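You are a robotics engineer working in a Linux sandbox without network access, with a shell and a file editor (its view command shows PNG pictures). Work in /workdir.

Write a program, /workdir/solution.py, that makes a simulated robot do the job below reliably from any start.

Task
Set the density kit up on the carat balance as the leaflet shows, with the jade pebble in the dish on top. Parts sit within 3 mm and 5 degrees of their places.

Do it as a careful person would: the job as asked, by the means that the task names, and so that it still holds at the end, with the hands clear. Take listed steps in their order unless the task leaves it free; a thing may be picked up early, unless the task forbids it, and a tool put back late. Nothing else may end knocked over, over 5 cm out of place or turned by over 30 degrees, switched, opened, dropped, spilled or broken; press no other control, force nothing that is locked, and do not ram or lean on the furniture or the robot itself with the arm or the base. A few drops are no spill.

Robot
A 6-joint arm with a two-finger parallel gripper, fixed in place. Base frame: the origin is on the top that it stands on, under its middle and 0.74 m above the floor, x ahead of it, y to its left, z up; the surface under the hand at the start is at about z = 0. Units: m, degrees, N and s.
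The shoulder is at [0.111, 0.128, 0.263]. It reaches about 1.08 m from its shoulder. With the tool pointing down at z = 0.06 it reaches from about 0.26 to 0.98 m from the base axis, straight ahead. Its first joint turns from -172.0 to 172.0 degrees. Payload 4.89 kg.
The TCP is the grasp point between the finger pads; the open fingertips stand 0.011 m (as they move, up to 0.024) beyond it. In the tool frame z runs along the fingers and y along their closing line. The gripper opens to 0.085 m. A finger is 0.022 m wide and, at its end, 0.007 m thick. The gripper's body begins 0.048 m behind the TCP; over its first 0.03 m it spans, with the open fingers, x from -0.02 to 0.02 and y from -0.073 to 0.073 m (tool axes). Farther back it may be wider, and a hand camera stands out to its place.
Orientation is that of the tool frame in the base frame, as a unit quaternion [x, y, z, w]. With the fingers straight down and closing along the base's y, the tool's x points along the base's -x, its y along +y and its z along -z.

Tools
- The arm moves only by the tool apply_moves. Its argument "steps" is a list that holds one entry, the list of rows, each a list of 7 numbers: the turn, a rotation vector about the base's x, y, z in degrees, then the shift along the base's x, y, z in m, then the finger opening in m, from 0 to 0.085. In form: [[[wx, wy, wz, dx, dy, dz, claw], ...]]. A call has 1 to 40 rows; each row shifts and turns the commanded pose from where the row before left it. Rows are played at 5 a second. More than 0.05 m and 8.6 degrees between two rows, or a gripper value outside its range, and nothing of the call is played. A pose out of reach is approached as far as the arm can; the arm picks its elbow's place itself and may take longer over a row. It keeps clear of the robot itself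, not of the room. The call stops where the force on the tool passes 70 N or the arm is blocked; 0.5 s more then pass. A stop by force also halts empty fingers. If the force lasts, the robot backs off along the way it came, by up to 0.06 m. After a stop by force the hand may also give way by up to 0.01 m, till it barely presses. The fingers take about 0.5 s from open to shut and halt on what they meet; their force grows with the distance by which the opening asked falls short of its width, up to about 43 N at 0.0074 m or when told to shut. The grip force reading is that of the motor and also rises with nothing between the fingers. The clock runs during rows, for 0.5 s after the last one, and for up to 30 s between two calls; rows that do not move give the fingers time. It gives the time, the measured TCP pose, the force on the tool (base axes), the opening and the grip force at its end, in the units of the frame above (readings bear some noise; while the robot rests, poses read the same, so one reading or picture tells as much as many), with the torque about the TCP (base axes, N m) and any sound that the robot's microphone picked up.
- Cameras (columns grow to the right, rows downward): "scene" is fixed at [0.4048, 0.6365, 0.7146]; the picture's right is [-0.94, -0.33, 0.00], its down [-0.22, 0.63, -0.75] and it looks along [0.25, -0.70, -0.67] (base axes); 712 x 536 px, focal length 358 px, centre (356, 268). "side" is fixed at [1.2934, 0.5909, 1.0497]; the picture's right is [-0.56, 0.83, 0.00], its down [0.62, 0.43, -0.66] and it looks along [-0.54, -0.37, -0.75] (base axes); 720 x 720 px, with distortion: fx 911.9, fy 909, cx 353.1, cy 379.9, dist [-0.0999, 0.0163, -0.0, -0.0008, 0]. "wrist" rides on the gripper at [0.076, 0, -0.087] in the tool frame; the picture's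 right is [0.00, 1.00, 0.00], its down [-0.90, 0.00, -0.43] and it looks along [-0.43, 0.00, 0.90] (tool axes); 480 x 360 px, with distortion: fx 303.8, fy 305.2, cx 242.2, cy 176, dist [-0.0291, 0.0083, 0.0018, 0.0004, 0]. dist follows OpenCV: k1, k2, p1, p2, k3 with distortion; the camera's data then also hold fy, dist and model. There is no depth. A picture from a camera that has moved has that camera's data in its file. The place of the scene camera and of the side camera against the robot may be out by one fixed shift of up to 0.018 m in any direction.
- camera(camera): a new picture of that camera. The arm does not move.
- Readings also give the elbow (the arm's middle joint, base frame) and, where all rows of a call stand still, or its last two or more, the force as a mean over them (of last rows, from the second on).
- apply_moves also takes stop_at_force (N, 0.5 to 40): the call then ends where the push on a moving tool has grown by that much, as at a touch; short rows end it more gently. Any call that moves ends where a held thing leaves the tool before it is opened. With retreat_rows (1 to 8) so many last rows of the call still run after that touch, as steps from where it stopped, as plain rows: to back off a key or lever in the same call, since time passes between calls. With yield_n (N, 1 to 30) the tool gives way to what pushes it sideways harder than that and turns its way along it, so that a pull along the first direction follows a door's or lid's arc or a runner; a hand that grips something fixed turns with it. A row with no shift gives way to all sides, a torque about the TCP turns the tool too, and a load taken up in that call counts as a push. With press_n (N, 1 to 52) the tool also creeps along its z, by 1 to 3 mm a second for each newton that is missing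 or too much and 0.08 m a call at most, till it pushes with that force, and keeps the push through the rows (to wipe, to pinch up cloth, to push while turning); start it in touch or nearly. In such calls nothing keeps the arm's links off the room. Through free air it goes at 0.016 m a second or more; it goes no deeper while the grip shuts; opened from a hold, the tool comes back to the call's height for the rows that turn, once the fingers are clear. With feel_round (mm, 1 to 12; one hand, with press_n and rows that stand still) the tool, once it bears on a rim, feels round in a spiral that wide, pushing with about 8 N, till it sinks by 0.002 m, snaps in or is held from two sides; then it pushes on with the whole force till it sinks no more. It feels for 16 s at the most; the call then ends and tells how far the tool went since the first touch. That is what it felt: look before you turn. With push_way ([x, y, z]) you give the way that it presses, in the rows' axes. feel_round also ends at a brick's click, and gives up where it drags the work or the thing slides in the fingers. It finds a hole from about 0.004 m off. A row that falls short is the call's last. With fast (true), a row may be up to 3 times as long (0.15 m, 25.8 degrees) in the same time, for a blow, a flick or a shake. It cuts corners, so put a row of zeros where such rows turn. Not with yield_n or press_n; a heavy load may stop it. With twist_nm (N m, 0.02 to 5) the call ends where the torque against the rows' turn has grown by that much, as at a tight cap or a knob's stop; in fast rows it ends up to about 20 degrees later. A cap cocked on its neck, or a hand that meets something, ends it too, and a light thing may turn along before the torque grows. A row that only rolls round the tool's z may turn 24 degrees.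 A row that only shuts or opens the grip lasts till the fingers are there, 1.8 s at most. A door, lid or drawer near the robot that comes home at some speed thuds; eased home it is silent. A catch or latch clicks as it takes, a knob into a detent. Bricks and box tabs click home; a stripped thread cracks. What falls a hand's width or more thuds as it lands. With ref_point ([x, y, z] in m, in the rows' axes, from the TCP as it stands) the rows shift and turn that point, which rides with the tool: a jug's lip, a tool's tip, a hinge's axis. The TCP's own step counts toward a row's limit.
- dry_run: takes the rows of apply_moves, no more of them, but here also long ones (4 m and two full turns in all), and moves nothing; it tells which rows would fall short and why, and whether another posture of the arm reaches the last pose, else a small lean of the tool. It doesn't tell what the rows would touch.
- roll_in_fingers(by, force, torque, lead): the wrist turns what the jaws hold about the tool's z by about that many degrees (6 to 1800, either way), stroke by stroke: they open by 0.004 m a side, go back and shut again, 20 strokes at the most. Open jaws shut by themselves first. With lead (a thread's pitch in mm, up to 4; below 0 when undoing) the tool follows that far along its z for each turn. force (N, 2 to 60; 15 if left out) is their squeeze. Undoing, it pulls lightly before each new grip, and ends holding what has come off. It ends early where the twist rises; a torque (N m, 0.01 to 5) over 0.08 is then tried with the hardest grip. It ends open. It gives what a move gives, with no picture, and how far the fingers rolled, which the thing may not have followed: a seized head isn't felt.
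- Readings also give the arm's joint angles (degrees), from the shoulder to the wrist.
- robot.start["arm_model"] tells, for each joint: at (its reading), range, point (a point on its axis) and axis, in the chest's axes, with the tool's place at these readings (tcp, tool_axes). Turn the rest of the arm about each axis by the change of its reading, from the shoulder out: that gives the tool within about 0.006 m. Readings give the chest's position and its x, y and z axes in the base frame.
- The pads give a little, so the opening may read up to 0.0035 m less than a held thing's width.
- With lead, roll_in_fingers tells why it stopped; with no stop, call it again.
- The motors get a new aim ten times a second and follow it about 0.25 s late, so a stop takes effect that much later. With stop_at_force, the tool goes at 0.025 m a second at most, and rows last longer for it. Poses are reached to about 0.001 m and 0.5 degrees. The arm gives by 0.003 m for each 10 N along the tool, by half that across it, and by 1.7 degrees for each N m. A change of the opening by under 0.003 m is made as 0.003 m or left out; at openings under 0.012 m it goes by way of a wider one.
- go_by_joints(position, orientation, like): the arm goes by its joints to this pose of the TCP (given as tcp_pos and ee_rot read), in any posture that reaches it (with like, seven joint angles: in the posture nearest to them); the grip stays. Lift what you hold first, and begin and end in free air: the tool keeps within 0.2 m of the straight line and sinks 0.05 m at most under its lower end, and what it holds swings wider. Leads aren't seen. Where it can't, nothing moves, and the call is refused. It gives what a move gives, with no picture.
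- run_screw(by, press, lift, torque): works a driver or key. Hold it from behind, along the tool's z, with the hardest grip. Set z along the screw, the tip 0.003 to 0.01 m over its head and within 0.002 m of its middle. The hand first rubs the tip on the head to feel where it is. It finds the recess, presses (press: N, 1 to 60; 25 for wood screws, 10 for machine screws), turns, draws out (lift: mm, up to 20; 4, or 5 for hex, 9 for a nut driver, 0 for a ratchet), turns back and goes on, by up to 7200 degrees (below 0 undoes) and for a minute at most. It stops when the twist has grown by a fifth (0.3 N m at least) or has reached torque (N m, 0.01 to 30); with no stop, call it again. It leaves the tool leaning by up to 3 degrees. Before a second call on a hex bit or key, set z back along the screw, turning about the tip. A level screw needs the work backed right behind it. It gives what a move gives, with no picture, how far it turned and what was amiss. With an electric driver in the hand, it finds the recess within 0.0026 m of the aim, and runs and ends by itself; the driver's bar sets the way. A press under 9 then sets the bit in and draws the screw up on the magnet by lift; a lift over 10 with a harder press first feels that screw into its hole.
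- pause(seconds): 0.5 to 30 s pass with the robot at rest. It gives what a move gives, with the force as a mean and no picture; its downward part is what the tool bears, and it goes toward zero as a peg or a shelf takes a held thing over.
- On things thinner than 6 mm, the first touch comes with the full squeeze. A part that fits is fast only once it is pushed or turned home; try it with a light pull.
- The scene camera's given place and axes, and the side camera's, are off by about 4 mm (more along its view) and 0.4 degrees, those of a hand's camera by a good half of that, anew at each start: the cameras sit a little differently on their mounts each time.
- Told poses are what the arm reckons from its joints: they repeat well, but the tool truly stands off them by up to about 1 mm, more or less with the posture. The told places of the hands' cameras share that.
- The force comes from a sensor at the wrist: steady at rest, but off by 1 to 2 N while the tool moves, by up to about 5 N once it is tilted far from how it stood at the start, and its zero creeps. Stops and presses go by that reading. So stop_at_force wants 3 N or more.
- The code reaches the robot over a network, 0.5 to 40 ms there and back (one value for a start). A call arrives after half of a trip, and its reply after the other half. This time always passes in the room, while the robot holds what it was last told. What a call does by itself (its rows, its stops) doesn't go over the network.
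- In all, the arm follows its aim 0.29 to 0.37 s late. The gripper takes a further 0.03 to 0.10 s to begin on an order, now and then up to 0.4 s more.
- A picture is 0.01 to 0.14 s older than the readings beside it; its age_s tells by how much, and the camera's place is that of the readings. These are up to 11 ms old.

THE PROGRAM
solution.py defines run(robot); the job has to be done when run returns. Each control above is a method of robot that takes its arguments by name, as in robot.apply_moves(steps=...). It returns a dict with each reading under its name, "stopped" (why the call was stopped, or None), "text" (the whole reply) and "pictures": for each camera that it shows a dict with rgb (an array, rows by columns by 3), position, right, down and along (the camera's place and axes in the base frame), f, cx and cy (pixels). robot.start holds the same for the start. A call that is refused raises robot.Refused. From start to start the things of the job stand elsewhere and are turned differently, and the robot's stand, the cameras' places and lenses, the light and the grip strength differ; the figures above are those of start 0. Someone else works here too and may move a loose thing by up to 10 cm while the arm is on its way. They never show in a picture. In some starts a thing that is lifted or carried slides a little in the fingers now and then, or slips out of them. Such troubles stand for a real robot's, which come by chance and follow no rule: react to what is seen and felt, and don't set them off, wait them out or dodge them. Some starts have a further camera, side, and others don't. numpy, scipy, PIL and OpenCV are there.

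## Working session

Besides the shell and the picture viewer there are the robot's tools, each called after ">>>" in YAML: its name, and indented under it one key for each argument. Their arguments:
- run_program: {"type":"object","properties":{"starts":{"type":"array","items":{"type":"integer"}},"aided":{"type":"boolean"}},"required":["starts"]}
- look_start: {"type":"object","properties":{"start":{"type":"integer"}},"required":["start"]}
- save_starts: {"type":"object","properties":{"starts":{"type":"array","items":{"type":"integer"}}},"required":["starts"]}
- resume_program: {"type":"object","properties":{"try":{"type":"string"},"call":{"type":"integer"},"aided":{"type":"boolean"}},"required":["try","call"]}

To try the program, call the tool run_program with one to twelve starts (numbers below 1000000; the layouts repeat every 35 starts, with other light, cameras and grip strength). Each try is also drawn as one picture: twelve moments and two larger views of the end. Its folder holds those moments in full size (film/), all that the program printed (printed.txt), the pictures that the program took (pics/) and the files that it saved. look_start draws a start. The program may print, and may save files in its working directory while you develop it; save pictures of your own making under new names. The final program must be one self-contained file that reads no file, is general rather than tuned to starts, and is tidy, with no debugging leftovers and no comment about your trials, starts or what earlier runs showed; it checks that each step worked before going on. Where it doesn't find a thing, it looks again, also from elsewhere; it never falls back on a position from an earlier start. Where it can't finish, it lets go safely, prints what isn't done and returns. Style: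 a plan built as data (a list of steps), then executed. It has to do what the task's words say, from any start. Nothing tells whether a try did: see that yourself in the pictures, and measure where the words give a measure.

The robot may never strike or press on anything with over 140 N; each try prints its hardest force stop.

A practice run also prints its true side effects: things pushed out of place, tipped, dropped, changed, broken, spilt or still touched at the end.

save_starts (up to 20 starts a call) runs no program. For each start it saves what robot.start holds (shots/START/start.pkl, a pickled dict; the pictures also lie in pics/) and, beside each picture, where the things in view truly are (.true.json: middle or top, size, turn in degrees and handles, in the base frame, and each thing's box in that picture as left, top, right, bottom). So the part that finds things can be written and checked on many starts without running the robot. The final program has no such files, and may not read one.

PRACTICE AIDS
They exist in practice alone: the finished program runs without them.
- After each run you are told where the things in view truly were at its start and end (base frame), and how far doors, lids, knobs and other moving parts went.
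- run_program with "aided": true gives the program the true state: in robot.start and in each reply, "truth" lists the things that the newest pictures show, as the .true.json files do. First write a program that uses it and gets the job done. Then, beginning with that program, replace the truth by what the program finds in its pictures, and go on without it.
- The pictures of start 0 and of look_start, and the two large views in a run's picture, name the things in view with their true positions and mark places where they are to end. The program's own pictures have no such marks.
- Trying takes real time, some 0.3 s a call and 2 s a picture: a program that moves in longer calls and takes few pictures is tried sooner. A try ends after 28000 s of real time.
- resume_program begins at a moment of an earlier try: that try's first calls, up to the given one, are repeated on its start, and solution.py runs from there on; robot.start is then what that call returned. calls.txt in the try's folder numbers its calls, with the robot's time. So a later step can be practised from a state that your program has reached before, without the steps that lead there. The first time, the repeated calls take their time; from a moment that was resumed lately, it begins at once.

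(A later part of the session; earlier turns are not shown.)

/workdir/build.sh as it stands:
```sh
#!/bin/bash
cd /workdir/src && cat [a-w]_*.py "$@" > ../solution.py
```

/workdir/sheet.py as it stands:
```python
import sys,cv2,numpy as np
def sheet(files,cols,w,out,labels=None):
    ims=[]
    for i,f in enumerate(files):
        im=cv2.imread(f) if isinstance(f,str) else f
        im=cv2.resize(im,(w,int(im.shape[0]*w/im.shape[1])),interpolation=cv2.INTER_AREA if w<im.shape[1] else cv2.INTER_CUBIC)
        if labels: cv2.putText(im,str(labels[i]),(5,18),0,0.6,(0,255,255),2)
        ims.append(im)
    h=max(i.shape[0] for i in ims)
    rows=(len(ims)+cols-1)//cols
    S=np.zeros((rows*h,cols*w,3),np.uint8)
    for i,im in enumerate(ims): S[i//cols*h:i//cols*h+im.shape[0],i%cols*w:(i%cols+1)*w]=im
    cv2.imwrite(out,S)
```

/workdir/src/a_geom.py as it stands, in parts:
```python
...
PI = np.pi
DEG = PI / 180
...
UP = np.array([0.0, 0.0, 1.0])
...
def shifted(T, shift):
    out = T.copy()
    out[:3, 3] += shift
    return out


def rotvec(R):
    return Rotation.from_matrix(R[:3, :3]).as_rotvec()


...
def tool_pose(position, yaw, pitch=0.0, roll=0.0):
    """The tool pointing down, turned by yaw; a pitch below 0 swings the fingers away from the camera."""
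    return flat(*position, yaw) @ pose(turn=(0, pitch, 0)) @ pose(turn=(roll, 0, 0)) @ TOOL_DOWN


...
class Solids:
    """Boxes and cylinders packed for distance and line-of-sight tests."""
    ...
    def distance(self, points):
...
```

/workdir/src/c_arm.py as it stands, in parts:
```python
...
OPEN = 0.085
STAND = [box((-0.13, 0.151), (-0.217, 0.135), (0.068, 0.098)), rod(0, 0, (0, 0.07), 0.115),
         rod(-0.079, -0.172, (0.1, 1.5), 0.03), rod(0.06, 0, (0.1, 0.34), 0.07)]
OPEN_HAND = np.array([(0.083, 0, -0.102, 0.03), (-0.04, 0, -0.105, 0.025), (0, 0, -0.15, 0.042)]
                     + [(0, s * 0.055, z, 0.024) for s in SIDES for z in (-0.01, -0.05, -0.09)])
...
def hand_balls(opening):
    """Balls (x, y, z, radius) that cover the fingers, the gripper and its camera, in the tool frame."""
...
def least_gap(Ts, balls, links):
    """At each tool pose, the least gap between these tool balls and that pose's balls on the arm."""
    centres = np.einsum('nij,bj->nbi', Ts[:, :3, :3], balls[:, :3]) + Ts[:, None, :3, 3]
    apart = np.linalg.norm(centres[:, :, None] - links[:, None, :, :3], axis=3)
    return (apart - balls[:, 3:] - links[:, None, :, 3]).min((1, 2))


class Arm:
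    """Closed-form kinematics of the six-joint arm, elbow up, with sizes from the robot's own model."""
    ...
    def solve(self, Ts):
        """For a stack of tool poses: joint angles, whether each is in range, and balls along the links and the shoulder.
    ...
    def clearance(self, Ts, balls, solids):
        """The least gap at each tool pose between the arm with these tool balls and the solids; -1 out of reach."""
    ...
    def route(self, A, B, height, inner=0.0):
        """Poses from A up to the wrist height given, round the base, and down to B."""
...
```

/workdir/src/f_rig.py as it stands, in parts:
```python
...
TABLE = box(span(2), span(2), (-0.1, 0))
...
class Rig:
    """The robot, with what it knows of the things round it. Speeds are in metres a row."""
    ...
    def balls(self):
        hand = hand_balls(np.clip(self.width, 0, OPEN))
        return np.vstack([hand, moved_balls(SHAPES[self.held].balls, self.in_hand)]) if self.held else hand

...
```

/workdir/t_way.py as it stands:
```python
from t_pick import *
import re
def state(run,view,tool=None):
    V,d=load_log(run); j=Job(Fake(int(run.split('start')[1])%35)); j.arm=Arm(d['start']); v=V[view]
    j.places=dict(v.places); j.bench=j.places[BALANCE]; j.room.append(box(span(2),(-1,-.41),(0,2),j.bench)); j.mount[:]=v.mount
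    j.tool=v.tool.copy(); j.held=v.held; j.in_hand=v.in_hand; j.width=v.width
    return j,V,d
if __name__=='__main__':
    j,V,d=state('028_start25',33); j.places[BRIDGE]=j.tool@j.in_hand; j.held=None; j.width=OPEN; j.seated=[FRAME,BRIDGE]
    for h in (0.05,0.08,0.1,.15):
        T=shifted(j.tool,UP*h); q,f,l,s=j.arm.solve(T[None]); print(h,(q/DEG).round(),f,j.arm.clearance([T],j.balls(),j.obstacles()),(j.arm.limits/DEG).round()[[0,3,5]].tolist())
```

```bash
cd /workdir && cat src/d_vision.py src/e_search.py
```

```text
# ---------------------------------------------------------------- seeing

_SIN, _COS = np.sin(25.5 * DEG), np.cos(25.5 * DEG)
MOUNT = np.array([[0, -_COS, -_SIN, 0.0757], [1, 0, 0, 0], [0, -_SIN, _COS, -0.087], [0, 0, 0, 1]])
RESTING = np.array([0.02, 0.02, 0.4 * MM, 0.1 * DEG, 0.1 * DEG, 0.3])
LOOSE = np.array([0.02, 0.02, 0.02, 0.15, 0.15, 0.3])


class View:
    """A picture with the pose of its camera. One of the hand camera rides on the tool pose by the mount."""

    def __init__(self, picture, tool=None, mount=None, opening=None):
        self.rgb = np.asarray(picture['rgb'])[..., :3]
        self.focal = np.array([picture['f'], picture.get('fy', picture['f'])], float)
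        self.centre = np.array([picture['cx'], picture['cy']], float)
        self.dist = np.array(picture.get('dist', np.zeros(5)), float)
        self.size = np.array(self.rgb.shape[1::-1])
        self.light = cv2.GaussianBlur((self.rgb.astype(np.float32) / 255) ** 2.2, (0, 0), 0.7)
        self.tool, self.mount = (camera_pose(picture), np.eye(4)) if tool is None else (tool, mount)
        self.free = np.ones(self.rgb.shape[:2], np.uint8)
        if opening is not None:
            self._mask_fingers(opening)

    @property
    def camera(self):
        return self.tool @ self.mount

    @property
    def eye(self):
        return self.camera[:3, 3]

    def _mask_fingers(self, opening):
        half, tip = opening / 2, fingertip(opening)
        blocks = [(span(0.0115), (half - 0.0005, half + 0.008), (tip - 0.04, tip + 0.0005)),
                  (span(0.009), (half, half + 0.0145), (tip - 0.04, tip - 0.005)),
                  (span(0.02), (half - 0.002, half + 0.032), (tip - 0.055, tip - 0.035)),
                  (span(0.016), (half + 0.005, half + 0.052), (tip - 0.08, tip - 0.055))]
        for (x, y, z), side in itertools.product(blocks, (1, -1)):
            corners = np.array(list(itertools.product(x, y, z))) * (1, side, 1)
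            pixels = self.project(carry(self.tool, corners))[0]
            cv2.fillConvexPoly(self.free, cv2.convexHull(np.round(pixels).astype(np.int32)), 0)
        self.free = cv2.erode(self.free, np.ones((9, 9), np.uint8))

    def tint(self, colour):
        """Per pixel, from 0 to 1, how near its hue comes to this one: (red - green, blue - green) over the sum."""
        red, green, blue = np.moveaxis(cv2.GaussianBlur(self.rgb.astype(np.float32), (0, 0), 0.8), 2, 0)
        total = red + green + blue + 30
        off = ((red - green) / total - colour[0]) ** 2 + ((blue - green) / total - colour[1]) ** 2
        return np.exp(-(off / (0.45 * np.hypot(*colour)) ** 2) ** 2).astype(np.float32)

    def cover(self, balls):
        """Masks what lies behind these balls."""
        rays = self.rays(np.stack(np.meshgrid(*(np.arange(0, n, 4) + 1.5 for n in self.size)), -1))
        toward = balls[:, :3] - self.eye
        clear = (rays @ toward.T < np.sqrt(np.maximum((toward ** 2).sum(1) - balls[:, 3] ** 2, 0))).all(1)
        clear = clear.reshape(-1, len(range(0, self.size[0], 4))).astype(np.uint8)
        self.free &= cv2.resize(clear, tuple(self.size.tolist()), interpolation=cv2.INTER_NEAREST)

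    def unexplained(self, solids):
        """Per pixel, whether it is free and lies off the visible edges of the larger boxes among the solids."""
        mask, large = self.free.copy(), ~solids.round & (solids.half.max(1) > 0.02)
        for axes, centre, half in zip(solids.axes[large], solids.centre[large], solids.half[large]):
            x, y, z = map(span, half)
            points = np.vstack([oblong(x, y, z[0]), oblong(x, y, z[1]), uprights(x, y, z)])[:, :3] @ axes.T + centre
            pixels, local = self.project(points[~solids.hide(self.eye, points, MM)])
            shown = self.shows(pixels, local)
            for pixel, depth in zip(np.round(pixels[shown]).astype(int).tolist(), local[shown, 2]):
                cv2.circle(mask, pixel, int(2 + 0.004 * self.focal[0] / depth), 0, -1)
        return mask

    def project(self, points):
        """Pixels of the points, and the points in the camera's frame."""
        local = carry(inverse(self.camera), points)
        x, y = np.moveaxis(np.clip(local[..., :2] / np.maximum(local[..., 2:], 1e-3), -2, 2), -1, 0)
        k1, k2, p1, p2 = self.dist[:4]
        r = x * x + y * y
        grow = 1 + k1 * r + k2 * r * r
        bent = np.stack([x * grow + 2 * p1 * x * y + p2 * (r + 2 * x * x),
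                         y * grow + p1 * (r + 2 * y * y) + 2 * p2 * x * y], -1)
        return bent * self.focal + self.centre, local

    def shows(self, pixels, local, border=4):
        inside = ((pixels > border) & (pixels < self.size - 1 - border)).all(-1) & (local[..., 2] > 0.03)
        at = np.clip(np.round(pixels).astype(int), 0, self.size - 1)
        return inside & (self.free[at[..., 1], at[..., 0]] > 0)

    def rays(self, pixels):
        K = np.array([[self.focal[0], 0, self.centre[0]], [0, self.focal[1], self.centre[1]], [0, 0, 1]])
        plain = cv2.undistortPoints(np.asarray(pixels, float).reshape(-1, 1, 2), K, self.dist)[:, 0]
        return unit(np.c_[plain, np.ones(len(plain))]) @ self.camera[:3, :3].T

    def onto(self, pixels, height):
        """Where the pixels' rays meet the level plane at this height."""
        rays = self.rays(pixels)
        return self.eye + rays * ((height - self.eye[2]) / np.minimum(rays[:, 2], -1e-3))[:, None]


def camera_pose(picture):
    T = np.eye(4)
    T[:3, :3] = Rotation.from_matrix(np.array([picture['right'], picture['down'], picture['along']]).T).as_matrix()
    T[:3, 3] = picture['position']
    return T


def sample(image, pixels):
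    pixels = pixels.astype(np.float32)
    return cv2.remap(image, pixels[..., 0], pixels[..., 1], cv2.INTER_LINEAR, borderMode=cv2.BORDER_REPLICATE)


def unhidden(shape, T, view, others):
    """Which of the model's edge points lie in the picture with nothing in front of them."""
    eye = carry(inverse(T), view.eye)
    points = shape.outline(eye)[0]
    index = np.flatnonzero(view.shows(*view.project(carry(T, points))))
    index = index[~shape.opaque.hide(eye, points[index])]
    return index if others is None else index[~others.hide(view.eye, carry(T, points[index]), shrink=0)]


def project_edges(shape, T, view, index):
    """For these edge points, unless seen end-on: their place, pixel, place before the camera and image normal."""
    points, tangents = shape.outline(carry(inverse(T), view.eye))
    points, tangents = carry(T, points[index]), tangents[index] @ T[:3, :3].T
    pixels, local = view.project(points)
    along = view.project(points + MM * tangents)[0] - pixels
    keep = np.linalg.norm(along, axis=1) * local[:, 2] > 0.25 * MM * view.focal[0]
    return points[keep], pixels[keep], local[keep], unit(along[keep]) @ [[0, 1], [-1, 0]]


def nearest_edges(view, pixels, normals, reach):
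    """For each pixel the offset along its normal to the likeliest picture edge, and that edge's strength.

    With a long reach, the shift that suits most pixels decides between edges that run side by side.
    """
    steps = np.arange(-np.ceil(reach) - 1.5, np.ceil(reach) + 1.6, 0.5)
    across = pixels[:, None] + steps[None, :, None] * normals[:, None]
    along = (normals @ [[0, 1], [-1, 0]])[:, None]
    profile = sum(sample(view.light, across + side * along) for side in (-1.2, 0, 1.2)) / 3
    profile /= (profile.mean(1, keepdims=True) + 0.01) ** 0.7
    slope = np.linalg.norm(profile[:, 2:] - profile[:, :-2], axis=2)
    before, middle, after = slope[:, :-2], slope[:, 1:-1], slope[:, 2:]
    steps, rows = steps[2:-2], np.arange(len(pixels))
    strength = np.where((middle >= before) & (middle > after), middle ** 2 / (middle ** 2 + 0.035 ** 2), 0)
    worth, expected, width = strength * middle ** 0.25, np.zeros((len(pixels), 1)), 0.6 * reach
    if reach > 2:
        shifts = np.array([s for s in itertools.product(np.arange(-reach, reach + 1), repeat=2) if np.hypot(*s) <= reach])
        wide = ndimage.gaussian_filter1d(worth, 1.6, axis=1)
        votes = wide[rows[:, None], np.round((normals @ shifts.T - steps[0]) * 2).astype(int)].sum(0)
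        expected = normals @ shifts[np.argmax(votes * (1 - 0.15 * (shifts ** 2).sum(1) / reach ** 2))][:, None]
        width = 0.8 + 0.2 * reach
    best = np.argmax(worth * np.exp(-0.5 * ((steps - expected) / width) ** 2), 1)
    bend = np.minimum(before[rows, best] - 2 * middle[rows, best] + after[rows, best], -1e-9)
    nudge = np.clip(0.5 * (before[rows, best] - after[rows, best]) / bend, -0.5, 0.5)
    return steps[best] + 0.5 * nudge, strength[rows, best]


@dataclass
class Fit:
    pose: np.ndarray
    support: float
    seen: float
    tinted: float = 1.0

    @property
    def merit(self):
        """The share of the edges that the pictures bear out, held down where little is seen or the colour is wrong."""
        return (self.support * self.seen + 0.15) / (self.seen + 0.6) * min(1.0, self.tinted + 0.4)


def fit(shape, T, views, slack=RESTING, reaches=(6, 4, 3, 2, 1.5, 1.5), others=None, mount=None):
    """Moves the model from pose T onto the edges of the views.

    slack is how far each of the six freedoms (base axes) is expected to be off.
    With mount, that hand-camera mount is corrected in place along the way.
    """
    slack = np.r_[slack, [0.003] * 3 + [0.5 * DEG] * 3] if mount is not None else np.asarray(slack, float)
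    moved = np.zeros(len(slack))
    for stage, reach in enumerate(reaches):
        if stage % 3 == 0:
            shown = [unhidden(shape, T, view, others) for view in views]
        rows, offsets, strengths = [np.zeros((0, len(slack)))], [np.zeros(0)], [np.zeros(0)]
        for view, index in zip(views, shown):
            points, pixels, local, normals = project_edges(shape, T, view, index)
            if not len(points):
                continue
            offset, strength = nearest_edges(view, pixels, normals, reach)
            pull = normals * view.focal / local[:, 2:]
            pull = np.c_[pull, -(pull * local[:, :2]).sum(1) / local[:, 2]]
            push = pull @ view.camera[:3, :3].T
            row = [push, np.cross(points - T[:3, 3], push)]
            if mount is not None:
                row += [-pull, -np.cross(local, pull)]
            rows.append(np.hstack(row))
            offsets.append(offset)
            strengths.append(strength)
        J, offset, strength = np.vstack(rows), np.concatenate(offsets), np.concatenate(strengths)
        step = np.zeros(len(slack))
        for _ in range(4):
            weight = strength / (1 + ((offset - J @ step) / (0.4 * reach)) ** 2) ** 2
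            H = (J.T * weight) @ J + np.diag(slack ** -2.0)
            step = np.linalg.solve(H, J.T @ (weight * offset) - moved / slack ** 2)
        moved += step
        T = advanced(T, step[:3], step[3:6])
        if mount is not None:
            mount[:] = mount @ pose(step[6:9], step[9:])
    support = (strength * np.exp(-0.5 * (offset - J @ step) ** 2 / 0.8 ** 2)).sum() / max(len(offset), 1)
    return Fit(T, support, len(offset) / len(shape.edges), tinted(shape, T, views, others))


def tinted(shape, T, views, others):
    """The share of the model's skin that has its colour in the views."""
    if shape.colour is None:
        return 1.0
    points, values = carry(T, shape.skin), [0.3]
    for view in views:
        pixels, local = view.project(points)
        shown = view.shows(pixels, local) & ~(others is not None and others.hide(view.eye, points, shrink=0))
        if shown.any():
            values += list(sample(view.tint(shape.colour), pixels[None, shown])[0])
    return np.mean(values)


def fit_blob(shape, T, views, slack=RESTING, others=None):
    """Places a small rounded thing by the patches of its colour; its x axis comes to lie along its length."""
    middle = carry(T, shape.skin[0])
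    normal, right = np.diag((0.001 / np.maximum(slack[:3], 0.001)) ** 2), np.zeros(3)
    spreads, matches = [], []
    for view in views:
        pixel, local = view.project(middle[None])
        if not view.shows(pixel, local, border=12)[0] or (others is not None and others.hide(view.eye, middle[None])[0]):
            continue
        radius = shape.solids[0][1][0] * view.focal[0] / local[0, 2]
        mask = cv2.morphologyEx((view.tint(shape.colour) > 0.1).astype(np.uint8), cv2.MORPH_CLOSE, np.ones((3, 3)))
        outlines = [c for c in cv2.findContours(mask, cv2.RETR_EXTERNAL, cv2.CHAIN_APPROX_NONE)[0]
                    if 0.25 < cv2.contourArea(c) / (PI * radius ** 2) < 2 and np.linalg.norm(c.mean((0, 1)) - pixel) < 2 * radius]
        matches.append(bool(outlines))
        if outlines:
            hull = cv2.convexHull(np.vstack(outlines))[:, 0]
            moments = cv2.moments((view.onto(hull, middle[2])[:, :2] - middle[:2]).astype(np.float32) / MM)
            spot = middle + np.array([moments['m10'], moments['m01'], 0]) / moments['m00'] * MM
            ray = unit(spot - view.eye)
            across = np.eye(3) - np.outer(ray, ray)
            normal, right = normal + across, right + across @ (spot - middle)
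            spread = np.array([[moments['mu20'], moments['mu11']], [moments['mu11'], moments['mu02']]]) / moments['m00']
            spreads.append(spread * MM ** 2 - np.outer(ray[:2], ray[:2]) * (shape.skin[0, 2] / ray[2]) ** 2 / 4)
    if not spreads:
        return Fit(T, 0.0, len(matches))
    length = np.linalg.eigh(np.mean(spreads, 0))[1][:, 1]
    place = middle + np.linalg.solve(normal, right) - shape.skin[0]
    return Fit(flat(*place, np.arctan2(length[1], length[0])), np.mean(matches), len(matches) / 2)


DOUBTFUL, FOUND, SURE = 0.36, 0.45, 0.6


class Sweep:
    """Searches a patch of the table for a shape, by how well its marks run along the edges of several views."""

    def __init__(self, views, origin, x, y, cell, known=Solids([])):
        self.views, self.origin, self.ranges, self.cell, self.layers = views, origin, (x, y), cell, {}
        self.grid = np.stack(np.meshgrid(np.arange(*x, cell), np.arange(*y, cell), [0.0]), -1)[:, :, 0]
        self.grain = []
        for view in views:
            tone = cv2.GaussianBlur(np.sqrt(view.rgb.astype(np.float32) / 255 + 0.02), (0, 0), 1.0)
            gy, gx = np.gradient(tone, axis=(0, 1))
            xx, yy, xy = (gx * gx).sum(2), (gy * gy).sum(2), (gx * gy).sum(2)
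            grain = np.dstack([xx - yy, 2 * xy]) / (xx + yy + 0.012 ** 2)[..., None] * view.unexplained(known)[..., None]
            blur = 0.4 * cell * view.focal[0] / max(view.eye[2] / max(-view.camera[2, 2], 0.4), 0.1)
            self.grain.append(cv2.GaussianBlur(grain.astype(np.float32), (0, 0), max(blur, 0.5)))

    def _layer(self, level):
        """At this level, per cell, the form that tells how well a 3D tangent runs along the pictures' edges."""
        if level not in self.layers:
            points = carry(self.origin, self.grid + UP * level * self.cell)
            total = np.zeros((6, *points.shape[:2]), np.float32)
            seen = np.full(points.shape[:2], 0.7, np.float32)
            for view, grain in zip(self.views, self.grain):
                pixels, local = view.project(points)
                shown = view.shows(pixels, local)
                c, s = np.moveaxis(sample(grain, pixels) * shown[..., None], -1, 0)
                right, down, along = (self.origin[:3, :3].T @ view.camera[:3, :3]).T
                ray = (local[..., :2] / np.maximum(local[..., 2:], 0.03)).astype(np.float32)
                a = [right[i] - ray[..., 0] * along[i] for i in range(3)]
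                b = [down[i] - ray[..., 1] * along[i] for i in range(3)]
                for k, (i, j) in enumerate(zip(*np.triu_indices(3))):
                    total[k] -= (c * (a[i] * a[j] - b[i] * b[j]) + s * (a[i] * b[j] + b[i] * a[j])) * (1 if i == j else 2)
                seen += shown
            self.layers[level] = total / seen
        return self.layers[level]

    def _tint(self, level, colour):
        """At this level, per cell, how much the pictures show of the colour."""
        if (level, colour) not in self.layers:
            points = carry(self.origin, self.grid + UP * level * self.cell)
            total, seen = 0.0, 0.7
            for view in self.views:
                pixels, local = view.project(points)
                shown = view.shows(pixels, local)
                total, seen = total + shown * sample(view.tint(colour), pixels), seen + shown
            self.layers[level, colour] = (total / seen).astype(np.float32)[None]
        return self.layers[level, colour]

    def _peaks(self, shape, lie, yaws):
        """Pairs (score, pose) of the shape, lying as given, that score more than their neighbours, the best first."""
        marks = shape.all_marks if tilt_of(lie) > 60 * DEG else shape.marks
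        points, tangents = carry(lie, np.vstack([marks[:, :3], shape.skin])), marks[:, 3:] @ lie[:3, :3].T
        if yaws is None:
            period = shape.period if abs(lie[2, 2]) > 0.999 else 2 * PI
            yaws = np.arange(0, period + 1e-6, self.cell / np.hypot(*points[:, :2].T).max())
        rows, columns = self.grid.shape[:2]
        top, turn = np.full((rows, columns), -1.0, np.float32), np.zeros((rows, columns))
        first, second = np.triu_indices(3)
        for yaw in yaws:
            score, ways = np.zeros((rows, columns), np.float32), carry(flat(yaw=yaw), tangents)
            cells = np.round(carry(flat(yaw=yaw), points) / self.cell).astype(int).tolist()
            for (dx, dy, level), weights in itertools.zip_longest(cells, (ways[:, first] * ways[:, second]).tolist()):
                if abs(dx) >= columns or abs(dy) >= rows:
                    continue
                into = score[max(-dy, 0):rows - max(dy, 0), max(-dx, 0):columns - max(dx, 0)]
                layer = self._layer(level) if weights else self._tint(level, shape.colour)
                layer = layer[:, max(dy, 0):rows + min(dy, 0), max(dx, 0):columns + min(dx, 0)]
                for channel, weight in zip(layer, weights or [0.6 * len(tangents) / len(shape.skin)]):
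                    if abs(weight) > 0.05:
                        into += weight * channel
            turn[score > top] = yaw
            top = np.maximum(top, score)
        peaks = np.argwhere(top == ndimage.maximum_filter(top, 5))
        for row, column in peaks[np.argsort(-top[tuple(peaks.T)])][:400]:
            yield top[row, column] / len(marks), self.origin @ flat(*self.grid[row, column], turn[row, column]) @ lie

    def best(self, shape, count, lies=(np.eye(4),), yaws=None, avoid=None):
        """The likeliest poses of the shape, lying in one of these ways, that rest on the table or on the solids to avoid."""
        peaks = heapq.merge(*(self._peaks(shape, lie, yaws) for lie in lies), key=lambda pair: -pair[0])
        return list(itertools.islice((T for _, T in peaks if avoid is None or abs(overlap(shape, T, avoid)) < 0.02), count))

    def coarser(self, known):
        return Sweep(self.views, self.origin, *self.ranges, 0.007, known)

    def patches(self, colour, avoid, count=2):
        """Poses on the strongest patches of the colour at any height, with x along their length."""
        volume = np.concatenate([self._tint(level, colour) for level in range(round(0.26 / self.cell))])
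        points = carry(self.origin, self.grid + UP * self.cell * np.arange(len(volume))[:, None, None, None])
        likely = volume > 0.25
        volume[likely] *= avoid.distance(points[likely]) > 0.003
        for _ in range(count):
            peak = np.unravel_index(np.argmax(ndimage.uniform_filter(volume, 3)), volume.shape)
            if volume[peak] > 0.35:
                labels = ndimage.label(volume > 0.7 * volume[peak], np.ones((3, 3, 3)))[0]
                patch = points[labels == labels[peak]]
                length = np.linalg.svd(patch - patch.mean(0), full_matrices=False)[2][0]
                yield flat(*patch.mean(0), np.arctan2(length[1], length[0])) @ pose(turn=(0, -np.arcsin(length[2]), 0))
                volume[np.linalg.norm(points - patch.mean(0), axis=3) < 0.07] = 0


def overlap(shape, T, solids):
    """How deep the thing at T reaches into the solids or the table."""
    centres, radii = carry(T, shape.balls[:, :3]), shape.balls[:, 3]
    return (radii - np.minimum(solids.distance(centres), centres[:, 2])).max()


def measure(name, T, views, slack=RESTING, others=None, **options):
    if name == PEBBLE:
        return fit_blob(SHAPES[name], T, views, slack, others)
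    return fit(SHAPES[name], T, views, slack, others=others, **options)


def best_of(fits):
    return max(fits, key=lambda found: found.merit, default=Fit(np.eye(4), 0.0, 0.0))


def grope(name, starts, views, slack, others):
    """The best fit from many starting poses."""
    rough = sorted((measure(name, T, views, slack, others, reaches=(8, 4, 2)) for T in starts), key=lambda found: -found.merit)
    return best_of(measure(name, found.pose, views, slack, others) for found in rough[:4])


def around(T, xs, ys, zs, tips=(0,)):
    """Poses round T: shifted along the axes, and tipped about the y axis."""
    return [pose((x, y, z), (0, tip, 0)) @ T for x, y, z, tip in itertools.product(xs, ys, zs, tips)]


def odd_lies(shape):
    """The ways in which a fallen part may rest: leaning with any side up, or lying on top of something."""
    leans = [pose(turn=(tilt, 0, 0)) @ flat(yaw=spin) for tilt in np.arange(1, 12) * 15 * DEG
             for spin in np.linspace(0, shape.period, 1 + int(shape.period * np.sin(tilt) / (16 * DEG)), endpoint=False)]
    return [shape.laid(T) for T in leans] + [shifted(lie, UP * h) for lie in shape.lies for h in np.arange(0.014, 0.22, 0.007)]


def doubted(fits):
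    return [dataclasses.replace(found, support=found.support - 0.05) for found in fits]


def usual_fits(name, sweep, others, avoid):
    """Batches of fits of the thing in the sweep: upright, by its colour alone, and lying on the table."""
    shape, views = SHAPES[name], sweep.views
    for lie in shape.lies:
        guesses = sweep.best(shape, 4, [lie], np.arange(-24, 25, 1.2) * DEG if name == LEAFLET else None, avoid)
        yield [measure(name, T, views, RESTING, others) for T in guesses]
        if name not in (LEAFLET, REST):
            yield doubted(measure(name, T, views, LOOSE, others, reaches=(10, 8, 6, 4, 3, 2, 1.5)) for T in guesses)
        if name in (HANGER, PEBBLE) and lie is shape.lies[0]:
            rolls, shifts = (np.arange(24) * 15 * DEG, (-0.02, 0, 0.02)) if name == HANGER else ((0,), (0,))
            for patch in sweep.patches(shape.colour, avoid):
                patch = patch if name == HANGER else flat(*patch[:3, 3])
                starts = [patch @ pose((x, 0, 0), (roll, 0, 0)) @ pose(-shape.skin.mean(0)) for roll in rolls for x in shifts]
                yield [grope(name, [T for T in starts if overlap(shape, T, avoid) < 0.025], views, LOOSE, others)]


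def odd_fits(name, sweep, others, avoid):
    """A batch of fits of a part that leans on something or lies on top of it."""
    if name in (FRAME, BRIDGE, CUP, DISH):
        guesses = sweep.coarser(others).best(SHAPES[name], 150, odd_lies(SHAPES[name]), avoid=avoid)
        yield doubted(grope(name, guesses[first::5], sweep.views, LOOSE, others) for first in range(5))


def search(name, sweeps, others, avoid, thorough=False):
    """Fits of the thing anywhere in the sweeps that rest on the table or on the solids to avoid, the best first."""
    stages = itertools.zip_longest(*(usual_fits(name, sweep, others, avoid) for sweep in sweeps), fillvalue=())
    fits = []
    for batch in itertools.chain(itertools.chain.from_iterable(stages), odd_fits(name, sweeps[0], others, avoid) if thorough else ()):
        fits += [found for found in batch if -0.012 < overlap(SHAPES[name], found.pose, avoid) < 0.008]
        if best_of(fits).merit > SURE:
            break
    return sorted(fits, key=lambda found: -found.merit)


def balance_likeness(T, view):
    """How well brightness and blueness round pose T follow the balance: white case, dark panel, blue top round it."""
    panel = [(x, 0.0962 + 0.053 * share, 0.058 - 0.0284 * share, light, blue)
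             for x, share, light, blue in [(x, 0.35, 0.6, -0.3) for x in np.linspace(-0.035, 0.035, 6)]
             + [(x, share, 0.15, 0.3) for x in np.linspace(-0.07, 0.07, 10) for share in (0.75, 0.9)]
             + [(x, 0.35, 0.45, 1.3) for x in (-0.07, -0.063, 0.063, 0.07)]]
    top = [(x, y, PLATE_TOP, 0.85, 0) for x in np.linspace(-0.07, 0.07, 5) for y in (-0.075, 0.072, 0.087)]
    top += [(x, y, PLATE_TOP, 0.85, 0) for x in (-0.07, 0.07) for y in (-0.04, 0, 0.04)]
    slots = [(x, y, 0.065, 0.35, 0) for x in (-0.02, 0, 0.02) for y in (-0.053, -0.041, 0.041, 0.053)]
    table = [(x, y, 0, 0.45, 1) for x in (-0.15, 0.15) for y in np.linspace(0, 0.16, 5)]
    table += [(x, 0.21, 0, 0.45, 1) for x in np.linspace(-0.09, 0.09, 5)]
    spots = np.array(panel + top + slots + table)
    pixels, local = view.project(carry(T, spots[:, :3]))
    shown = view.shows(pixels, local)
    if shown.mean() < 0.6:
        return 0.0
    colour = sample(view.rgb, pixels[None, shown])[0].astype(float)
    seen = colour.mean(1), (colour[:, 2] - colour[:, 0]) / (colour.sum(1) + 60)
    return np.mean([np.nan_to_num(np.corrcoef(seen[k], spots[shown, 3 + k])[0, 1]) for k in (0, 1)])


def spot_balance(views):
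    """Poses at which the far views may show the balance, with a score, the best first. The robot stands on its table."""
    shape, guesses = SHAPES[BALANCE], []
    for view in views:
        sweep = Sweep([view], np.eye(4), span(1.0), span(1.0), 0.008)
        peaks = [T for sector in np.arange(0, 360, 2.5).reshape(18, -1) for T in sweep.best(shape, 100, yaws=sector * DEG)]
        peaks = [T for T in peaks if np.all(np.abs(inverse(T)[:2, 3] - TABLE_MIDDLE) < TABLE_HALF)]
        guesses += sorted(peaks, key=lambda T: -balance_likeness(T, view))[:25]
    spots = []
    for T in guesses:
        fits = [fit(shape, T, [view], RESTING * (1, 1, 20, 1, 1, 1), (6, 4, 3, 2, 2, 1.5)) for view in views]
        scores = [found.support * balance_likeness(found.pose, view) for found, view in zip(fits, views)]
        spots.append((sum(scores), fits[np.argmax(scores)].pose))
    return sorted(spots, key=lambda pair: -pair[0])
```

```bash
cd /workdir && ./build.sh x_debug.py && cat dev.py | head -60 && OMP_NUM_THREADS=1 python t_way.py; ls runs | tail -30; cp -r src old/src_e
```

```text
import pickle,sys,json,glob,os,time
for f in sorted(glob.glob('/workdir/src/[a-w]_*.py')): exec(compile(open(f).read(),f,'exec'))
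from sheet import sheet
np.set_printoptions(suppress=True,linewidth=170)
def overlay(view,shape,T,others=None,z=3,pad=15,size=None):
    pts,pix,loc,n=project_edges(shape,T,view,unhidden(shape,T,view,others))
    im=cv2.resize(view.rgb[...,::-1],None,fx=z,fy=z,interpolation=cv2.INTER_CUBIC)
    if not len(pix): return im
    for u in pix: cv2.circle(im,(int(round(((u[0]+.5)*z-.5)*8)),int(round(((u[1]+.5)*z-.5)*8))),8,(0,255,255),-1,cv2.LINE_AA,3)
    c=(pix.min(0)+pix.max(0))/2*z; h=((pix.max(0)-pix.min(0)).max()/2+pad)*z
    h=int(h); im=cv2.copyMakeBorder(im,h+9,h+9,h+9,h+9,0); c=c.astype(int)+h+9
    return im[c[1]-h:c[1]+h,c[0]-h:c[0]+h]
def shot_truth(s):
    T={}
    for f in glob.glob(f'/workdir/shots/{s}/pics/*.true.json'):
        for t in json.load(open(f))['things']: T[t['name']]=t
    return T
def bal_true(t): return flat(*t['centre'][:2],0,(t['yaw']-180)*DEG)@flat(0,-.032)

def revive(d,mount=None):
    v=View.__new__(View); v.__dict__.update(d)
    v.light=cv2.GaussianBlur((v.rgb.astype(np.float32)/255)**2.2,(0,0),0.7)
    if mount is not None: v.mount=mount
    return v
def load_survey(s):
    f=sorted(glob.glob(f'/workdir/runs/*_start{s}/survey.pkl'))[-1]
    d=pickle.load(open(f,'rb')); m=d['views'][0]['mount'].copy()
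    d['views']=[revive(v,m) for v in d['views']]; d['scene']=revive(d['scene']); d['mount']=m
    arm=Arm(d['start'])
    for v in d['views']: v.cover(np.c_[arm.solve(v.tool[None])[3][0], np.full(5, 0.075)])
    return d
def bgr(v): return np.ascontiguousarray(v.rgb[...,::-1])
def load_log(run):
    d=pickle.load(open(glob.glob(f'/workdir/runs/{run}*/log.pkl')[0],'rb')); V=[]
    for e in d['log']:
        if e[0]=='view':
            v=revive(e[1],e[2]); v.places,v.held,v.in_hand,v.width=e[3:]; V.append(v)
    return V,d
def full(v,items,z=2):
    im=cv2.resize(bgr(v),None,fx=z,fy=z,interpolation=cv2.INTER_CUBIC)
    for k,(n,T) in enumerate(items):
        oth=Solids([x for m,P in items if m!=n for x in placed(SHAPES[m].blockers,P)])
        pix=project_edges(SHAPES[n],T,v,unhidden(SHAPES[n],T,v,oth))[1]
        for u in pix: cv2.circle(im,(int(round(((u[0]+.5)*z-.5)*8)),int(round(((u[1]+.5)*z-.5)*8))),8,[(0,255,255),(0,0,255),(0,255,0),(255,0,255)][k%4],-1,cv2.LINE_AA,3)
    return im
def scene_of(v,names=None):
    it=[(v.held,v.tool@v.in_hand)] if v.held else []
    return it+[(n,T) for n,T in v.places.items() if names is None or n in names]
0.05 [[-104.   26.  104.  130.   89. -105.]] [ True] [0.00845751] [[-166.0, 166.0], [-60.0, 267.0], [-169.0, 169.0]]
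0.08 [[-104.   24.  103.  126.   89. -105.]] [ True] [0.00778186] [[-166.0, 166.0], [-60.0, 267.0], [-169.0, 169.0]]
0.1 [[-104.   22.  102.  124.   89. -105.]] [ True] [0.00743639] [[-166.0, 166.0], [-60.0, 267.0], [-169.0, 169.0]]
0.15 [[-104.   19.   98.  117.   89. -105.]] [ True] [0.00987269] [[-166.0, 166.0], [-60.0, 267.0], [-169.0, 169.0]]
024_start109
024_start111
024_start113
024_start115
024_start120
025_start115
026_start115
027_start12
027_start16
027_start18
027_start20
027_start21
027_start22
027_start23
027_start3
027_start4
027_start6
027_start8
028_start12
028_start19
028_start22
028_start25
028_start26
028_start29
028_start31
028_start32
028_start33
028_start34
028_start42
028_start9
```

```bash
cd /workdir && grep -n "dish\|trouble" runs/028_start31/notes.txt | tail -30; grep -n "d\[.*-87" runs/028_start31/moves.txt | head; cat runs/028_start31/printed.txt | tail -20
```

```text
135:[130|378] seek dish s0.84 n2.6 c1.0 [ 243.5 -282.8   20.4] y-89.7 t179.9
136:[134|386] locate dish s0.85 n2.6 c1.0 d[-0.3 -0.5 -1.4] r[0.4 0.2 0.6]
137:[134|386] event dish at [ -8.  -5. -16.] w0.026 o0.052 lean 45 cost 3.7 regrasp 75
138:[135|390] hover dish s0.86 n0.4 c1.0 d[-0.7 -1.9  0.1] r[-0.5 -0.1  0. ]
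139:[136|392] hover dish s0.86 n0.7 c1.0 d[-0.7 -1.6  0.2] r[-0.4 -0.2 -0. ]
140:[136|397] gripped dish w0.0257 claw0.0180 f20.5 F[1.2, -1.0, 5.6]
141:[137|400] in hand dish s0.78 n0.5 c1.0 d[-0.4  0.3 -0. ] r[ 0. -0. -0.]
142:[138|402] in hand dish s0.60 n0.5 c1.0 d[0.4 0.2 0. ] r[-0.  -0.1  0. ]
143:[138|402] in hand? dish s0.79 n0.5 c1.0 d[ 0.3  0.2 -0.6] r[-0.3 -2.8  0.5]
144:[138|402] event dish slid
145:[139|404] in hand dish s0.78 n0.5 c1.0 d[0. 0. 0.] r[ 0. -0. -0.]
146:[143|419] locate dish s0.36 n2.6 c1.0 d[ 10.2 -11.3  -4.8] r[-3.7 -2.3  2.9]
147:[147|427] seek dish s0.80 n2.5 c1.0 [ 296.6 -240.4   -0.6] y-90.0 t0.1
148:[149|431] locate dish s0.85 n1.2 c1.0 d[-0.3 -0.4 -0.6] r[ 0.  -0.   0.3]
149:[149|431] chosen dish at [-0. -0. 30.] w0.0458 o0.072 lean 0 cost 0.0 
150:[150|434] hover dish s0.86 n0.6 c1.0 d[-0.1  0.4  0. ] r[-0. -0. -0.]
151:[151|436] hover dish s0.90 n0.6 c1.0 d[-0.   0.5 -0. ] r[0. 0. 0.]
152:[151|441] gripped dish w0.0459 claw0.0378 f20.6 F[-0.4, -0.5, -0.1]
153:[152|444] in hand dish s0.85 n0.4 c1.0 d[0.1 0.2 0. ] r[-0.   0.1 -0. ]
154:[152|445] trouble dish 
155:[152|446] event dish slipped [ 0.288 -0.309  0.22 ]
157:[159|461] seek dish s0.81 n2.6 c1.0 [ 289.  -237.3   20.6] y-89.2 t179.9
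158:[163|469] locate dish s0.85 n2.6 c1.0 d[ 0.1  0.  -1.6] r[0.4 0.1 0.9]
159:[163|469] event dish at [ -9.  -2. -16.] w0.026 o0.052 lean 45 cost 3.7 regrasp 75
160:[164|473] hover dish s0.86 n0.5 c1.0 d[-0.3 -2.   0.1] r[-0.4 -0.1  0. ]
161:[164|474] trouble dish 
163:[171|491] locate dish s0.86 n2.6 c1.0 d[-0.2  0.  -0. ] r[-0.5  0.1  0.1]
164:[171|491] event dish at [ -9.  -2. -16.] w0.026 o0.052 lean 45 cost 3.7 regrasp 75
165:[172|495] hover dish s0.86 n0.5 c1.0 d[-0.1 -2.   0.1] r[-0.1 -0.1  0. ]
166:[172|496] trouble dish 
323:496 n9 d[ -0.3   0.6 -87.9] r[-0.4 -0.1  0.5] c0.0520 -> [ 297.9 -201.   146.6] w0.0521 F[0.4, -2.4, 0.8] None
the arm stopped short of its aim (stopped in row 5: the held thing left the tool; the commanded pose is now the measured one); trying again
[17|45] event frame slipped [ 0.118 -0.711  0.122]
no free way was found for the arm; trying again
the cup can't be seen in the same place any more; trying again
the arm stopped short of its aim (stopped in row 7: the held thing left the tool; the commanded pose is now the measured one); trying again
[95|281] event dish slipped [ 0.298 -0.224  0.075]
[106|305] event dish at [ -8.  -5. -16.] w0.026 o0.052 lean 45 cost 3.7 regrasp 75
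the arm stopped short of its aim (stopped in row 7: the held thing left the tool; the commanded pose is now the measured one); trying again
[123|362] event dish slipped [ 0.294 -0.241  0.071]
[134|386] event dish at [ -8.  -5. -16.] w0.026 o0.052 lean 45 cost 3.7 regrasp 75
the arm stopped short of its aim (stopped in row 8: the held thing left the tool; the commanded pose is now the measured one); trying again
[152|446] event dish slipped [ 0.288 -0.309  0.22 ]
[163|469] event dish at [ -9.  -2. -16.] w0.026 o0.052 lean 45 cost 3.7 regrasp 75
the arm stopped short of its aim (None); trying again
[171|491] event dish at [ -9.  -2. -16.] w0.026 o0.052 lean 45 cost 3.7 regrasp 75
the arm stopped short of its aim (None); trying again
Stopped: the dish doesn't get onto its seat.
Not done: put the dish onto the hanger's pin.
Not done: put the pebble into the dish.
```

```bash
cd /workdir && sed -n '/^47[0-4] /p;/^49[2-6] /p' runs/028_start31/moves.txt; grep -n -A12 "^474\b" runs/028_start31/calls.txt | cut -c1-400 | head -20; cat > t_31.py <<'E'
from t_way import *
j,V,d=state('028_start31',164)
print(j.arm.hub, j.arm.offset, j.arm.upper, j.arm.fore, j.arm.neck, j.arm.tool)
for dz in (0,-.03,-.06,-.075,-.088,-.12):
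    T=shifted(j.tool,UP*dz); q,f,l,s=j.arm.solve(T[None]); print(dz,(T[:3,3]*1000).round(),(q/DEG).round(),f,j.arm.clearance([T],j.balls(),Solids(STAND)), least_gap(T[None],OPEN_HAND,l[:,:10]), Solids(STAND).distance(l[0,:,:3]).round(3)-l[0,:,3])
print(d['start']['arm_model']['range'])
E
OMP_NUM_THREADS=1 python t_31.py
```

```text
470 n5 d[0. 0. 0.] r[0. 0. 0.] c0.0520 -> [ 300.  -230.8  147.2] w0.0521 F[-0.3, -1.1, -0.3] None
471 n6 d[0.  0.  9.2] r[0. 0. 0.] c0.0520 -> [ 300.3 -230.5  156. ] w0.0521 F[0.0, -0.6, -0.7] None
472 n14 d[-2.4 29.8  0.8] r[-37.   28.   44.2] c0.0520 -> [ 297.6 -200.5  157.5] w0.0521 F[0.1, -3.0, 0.5] None
474 n9 d[  0.3  -0.2 -88.8] r[-0.3  0.1  0.2] c0.0520 -> [ 297.7 -200.7  150.4] w0.0521 F[-0.4, -2.1, 0.5] None
492 n5 d[0. 0. 0.] r[0. 0. 0.] c0.0520 -> [ 302.4 -235.3  145.2] w0.0521 F[0.0, -0.8, 0.3] None
493 n6 d[ 0.   0.  11.2] r[0. 0. 0.] c0.0520 -> [ 302.1 -235.1  156.2] w0.0521 F[-0.1, -0.9, -0.6] None
494 n20 d[-4.5 34.5  0.6] r[-25.9  32.6  76.7] c0.0520 -> [ 297.9 -201.2  156.6] w0.0521 F[0.6, -2.6, 0.8] None
496 n9 d[ -0.3   0.6 -87.9] r[-0.4 -0.1  0.5] c0.0520 -> [ 297.9 -201.   146.6] w0.0521 F[0.4, -2.4, 0.8] None
474:474 1070.8 s apply_moves
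475-475 1072.2 s apply_moves
476-476 1074.1 s apply_moves
477-477 1076.0 s apply_moves
478-478 1080.2 s apply_moves
479-479 1080.2 s camera
480-480 1084.9 s apply_moves
481-481 1085.0 s camera
482-482 1088.2 s apply_moves
483-483 1088.3 s camera
484-484 1091.9 s apply_moves
485-485 1092.0 s camera
486-486 1096.9 s apply_moves
[0.0589 0.     0.2629] 0.1339713 0.4250353293873199 0.3920242594858068 0.10002176 0.24204460000000005
0 [ 298. -200.  158.] [[-36.  11. 158. 190. 131.  60.]] [ True] [0.01851313] [0.03738928] [0.159 0.163 0.167 0.149 0.105 0.064 0.032 0.024 0.032 0.036 0.039 0.059 0.082 0.073 0.112 0.14  0.166 0.047 0.122 0.203 0.271]
-0.03 [ 298. -200.  128.] [[-36.  22. 159. 201. 131.  60.]] [ True] [0.0274855] [0.03738928] [0.199 0.199 0.186 0.141 0.098 0.061 0.037 0.033 0.032 0.036 0.039 0.059 0.082 0.073 0.112 0.14  0.166 0.047 0.12  0.199 0.28 ]
-0.06 [ 298. -200.   98.] [[-36.  33. 158. 212. 131.  60.]] [ True] [0.0274855] [0.03738928] [0.249 0.226 0.181 0.139 0.1   0.069 0.052 0.042 0.032 0.036 0.039 0.059 0.082 0.073 0.112 0.14  0.166 0.048 0.118 0.196 0.276]
-0.075 [ 298. -200.   82.] [[-36.  38. 158. 217. 131.  60.]] [ True] [0.0274855] [0.03738928] [0.271 0.225 0.182 0.14  0.104 0.076 0.06  0.046 0.032 0.036 0.039 0.059 0.082 0.073 0.112 0.14  0.166 0.049 0.118 0.196 0.276]
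-0.088 [ 298. -200.   70.] [[-36.  43. 157. 221. 131.  60.]] [ True] [0.0274855] [0.03738928] [0.27  0.226 0.183 0.143 0.109 0.083 0.066 0.049 0.032 0.036 0.039 0.059 0.082 0.073 0.112 0.14  0.166 0.051 0.119 0.196 0.276]
-0.12 [ 298. -200.   38.] [[-36.  53. 155. 228. 131.  60.]] [ True] [0.02661945] [0.03738928] [0.272 0.23  0.19  0.154 0.125 0.102 0.079 0.056 0.032 0.032 0.039 0.059 0.082 0.072 0.112 0.14  0.166 0.057 0.124 0.199 0.279]
[[-170.0, 170.0], [-95.0, 112.0], [0.0, 0.0], [2.0, 164.0], [-66.0, 273.0], [-170.0, 170.0], [-175.0, 175.0]]
```

```bash
cd /workdir && ls runs/028_start25 runs/028_start25/film; python - <<'E'
import cv2,numpy as np,glob
a=[cv2.imread(f) for f in [sorted(glob.glob('runs/028_start25/film/*'))[-1], sorted(glob.glob('runs/028_start31/film/*'))[-1]]]
print([x.shape for x in a])
h=min(x.shape[0] for x in a)
cv2.imwrite('v/a.png',np.hstack([x[:h] for x in a]))
E
```

```text
runs/028_start25:
calls.txt
film
film.png
log.pkl
moves.txt
notes.txt
pics
printed.txt
solution.py

runs/028_start25/film:
00_0s.png
01_21s.png
02_43s.png
03_68s.png
04_83s.png
05_100s.png
06_127s.png
07_144s.png
08_164s.png
09_186s.png
10_220s.png
11_264s.png
[(400, 640, 3), (400, 640, 3)]
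```

View /workdir/v/a.png

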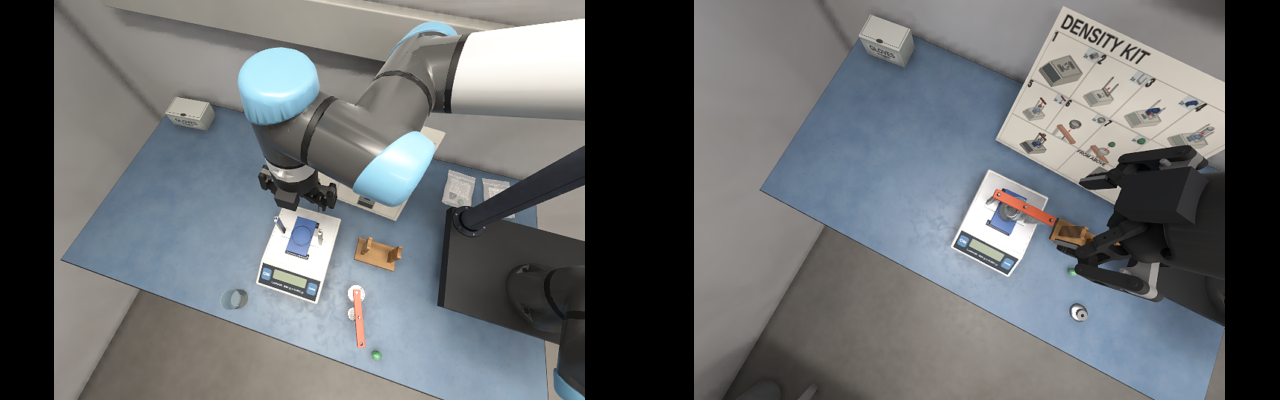

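```bash
cd /workdir && cat > src/x_dry.py <<'E'


import pickle
def run(robot):
    rig = Rig(robot); arm = rig.arm; rng = np.random.default_rng(1); out = []
    A = rig.tool
    n = 0
    while n < 420:
        r, b = rng.uniform(0.2, 0.5), rng.uniform(-2.2, 2.2)
        B = tool_pose((0.059 + r * np.cos(b), r * np.sin(b), rng.uniform(0.01, 0.3)), rng.uniform(-PI, PI), rng.choice([0, 0, 15, 30, 45, 60, -15, -30, -45, -60]) * DEG)
        q, fine, links, sh = arm.solve(B[None])
        gap = arm.clearance([B], hand_balls(OPEN), Solids(STAND + [TABLE]))[0]
        if gap < 0.0015 or not (q[0, 2] > 135 * DEG or gap < 0.04): continue
        for h in (0.5, 0.6, 0.7):
            path = arm.route(A, B, h, 0.45)
            if arm.clearance(np.array(path[:-8]), hand_balls(OPEN), Solids(STAND + [TABLE])).min() > 0.015: break
        else: continue
        idx = np.unique(np.round(np.linspace(0, len(path) - 1, min(len(path), 30))).astype(int)); P = [path[i] for i in idx]
        rows = [[*rotvec(Y[:3, :3] @ X[:3, :3].T) / DEG, *(Y[:3, 3] - X[:3, 3]), OPEN] for X, Y in zip(P, P[1:])]
        try: rep = robot.dry_run(steps=[np.array(rows).tolist()])
        except robot.Refused as e: rep = {'text': 'refused ' + str(e)}
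        if n < 3: print({k: v for k, v in rep.items() if k != 'pictures'})
        out.append((P, {k: v for k, v in rep.items() if k != 'pictures'})); n += 1
    pickle.dump(dict(out=out, start={k: v for k, v in robot.start.items() if k != 'pictures'}), open('dry.pkl', 'wb'))
E
./build.sh x_dry.py
```

```text
(no output)
```

>>> run_program:
  starts: [31]

```text
start 31: the program ran to its end; ended at 16 s after 420 calls; force stops 0; side effects: none; picture: runs/029_start31/film.png
truly, at the start (base frame, m): weighing frame middle [0.111, -0.784, 0.072], turned 68.0 degrees; beaker bridge middle [0.282, -0.818, 0.018], turned -118.0 degrees; density cup middle [-0.015, -0.784, 0.035], turned -171.0 degrees; basket hanger middle [0.335, -0.382, 0.053], turned 57.0 degrees; weighing dish middle [0.298, -0.225, 0.011], turned 93.0 degrees; jade pebble middle [0.195, -0.294, 0.008], turned 122.0 degrees
truly, at the end (base frame, m): weighing frame middle [0.111, -0.784, 0.072], turned 68.0 degrees; beaker bridge middle [0.282, -0.818, 0.018], turned -118.0 degrees; density cup middle [-0.015, -0.784, 0.035], turned -171.0 degrees; basket hanger middle [0.335, -0.382, 0.053], turned 57.0 degrees; weighing dish middle [0.298, -0.225, 0.011], turned 93.0 degrees; jade pebble middle [0.195, -0.294, 0.008], turned 122.0 degrees
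{'stopped': None, 'text': 'every row is in reach', 'every row is in reach': ''}
{'stopped': None, 'text': 'every row is in reach', 'every row is in reach': ''}
{'stopped': None, 'text': 'every row is in reach', 'every row is in reach': ''}
```

```bash
cd /workdir && cat > t_dry.py <<'E'
from dev import *
import collections,re
d=pickle.load(open('runs/029_start31/dry.pkl','rb')); arm=Arm(d['start'])
C=collections.Counter(re.sub(r'[-\d.]+','N',r['text'])[:150] for P,r in d['out'])
for k,v in C.most_common(12): print(v,k)
bad=[(P,r) for P,r in d['out'] if 'every row' not in r['text']]
for P,r in bad[:6]: print(len(P),r)
E
OMP_NUM_THREADS=1 python t_dry.py
```

```text
409 every row is in reach
8 would fall short: row N (row N: the arm would meet the robot's body; short by N m and N degrees; no clear posture reaches the last pose from here; it 
2 would fall short: row N (row N: the arm would meet the robot's body; short by N m and N degrees; another posture of the arm reaches the last pose)
1 would fall short: row N, N (row N: the arm would meet the robot's body; short by N m and N degrees; no clear posture reaches the last pose from here; 
30 {'stopped': None, 'text': "would fall short: row 29 (row 29: the arm would meet the robot's body; short by 0.008 m and 0.0 degrees; no clear posture reaches the last pose from here; it does with the tool turned by [-2.0, 7.0, 13.0] degrees about the base axes)", 'would fall short': "row 29 (row 29: the arm would meet the robot's body; short by 0.008 m and 0.0 degrees; no clear posture reaches the last pose from here; it does with the tool turned by [-2.0, 7.0, 13.0] degrees about the base axes)"}
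30 {'stopped': None, 'text': "would fall short: row 28, 29 (row 28: the arm would meet the robot's body; short by 0.023 m and 0.0 degrees; no clear posture reaches the last pose from here; it does with the tool turned by [-12.0, 9.0, 0.0] degrees about the base axes)", 'would fall short': "row 28, 29 (row 28: the arm would meet the robot's body; short by 0.023 m and 0.0 degrees; no clear posture reaches the last pose from here; it does with the tool turned by [-12.0, 9.0, 0.0] degrees about the base axes)"}
30 {'stopped': None, 'text': "would fall short: row 29 (row 29: the arm would meet the robot's body; short by 0.009 m and 0.0 degrees; no clear posture reaches the last pose from here; it does with the tool turned by [-15.0, -2.0, 0.0] degrees about the base axes)", 'would fall short': "row 29 (row 29: the arm would meet the robot's body; short by 0.009 m and 0.0 degrees; no clear posture reaches the last pose from here; it does with the tool turned by [-15.0, -2.0, 0.0] degrees about the base axes)"}
30 {'stopped': None, 'text': "would fall short: row 27 (row 27: the arm would meet the robot's body; short by 0.02 m and 1.0 degrees; another posture of the arm reaches the last pose)", 'would fall short': "row 27 (row 27: the arm would meet the robot's body; short by 0.02 m and 1.0 degrees; another posture of the arm reaches the last pose)"}
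30 {'stopped': None, 'text': "would fall short: row 29 (row 29: the arm would meet the robot's body; short by 0.019 m and 0.0 degrees; no clear posture reaches the last pose from here; it does with the tool turned by [-7.0, -9.0, 9.0] degrees about the base axes)", 'would fall short': "row 29 (row 29: the arm would meet the robot's body; short by 0.019 m and 0.0 degrees; no clear posture reaches the last pose from here; it does with the tool turned by [-7.0, -9.0, 9.0] degrees about the base axes)"}
30 {'stopped': None, 'text': "would fall short: row 29 (row 29: the arm would meet the robot's body; short by 0.005 m and 0.0 degrees; no clear posture reaches the last pose from here; it does with the tool turned by [-15.0, 3.0, 0.0] degrees about the base axes)", 'would fall short': "row 29 (row 29: the arm would meet the robot's body; short by 0.005 m and 0.0 degrees; no clear posture reaches the last pose from here; it does with the tool turned by [-15.0, 3.0, 0.0] degrees about the base axes)"}
```

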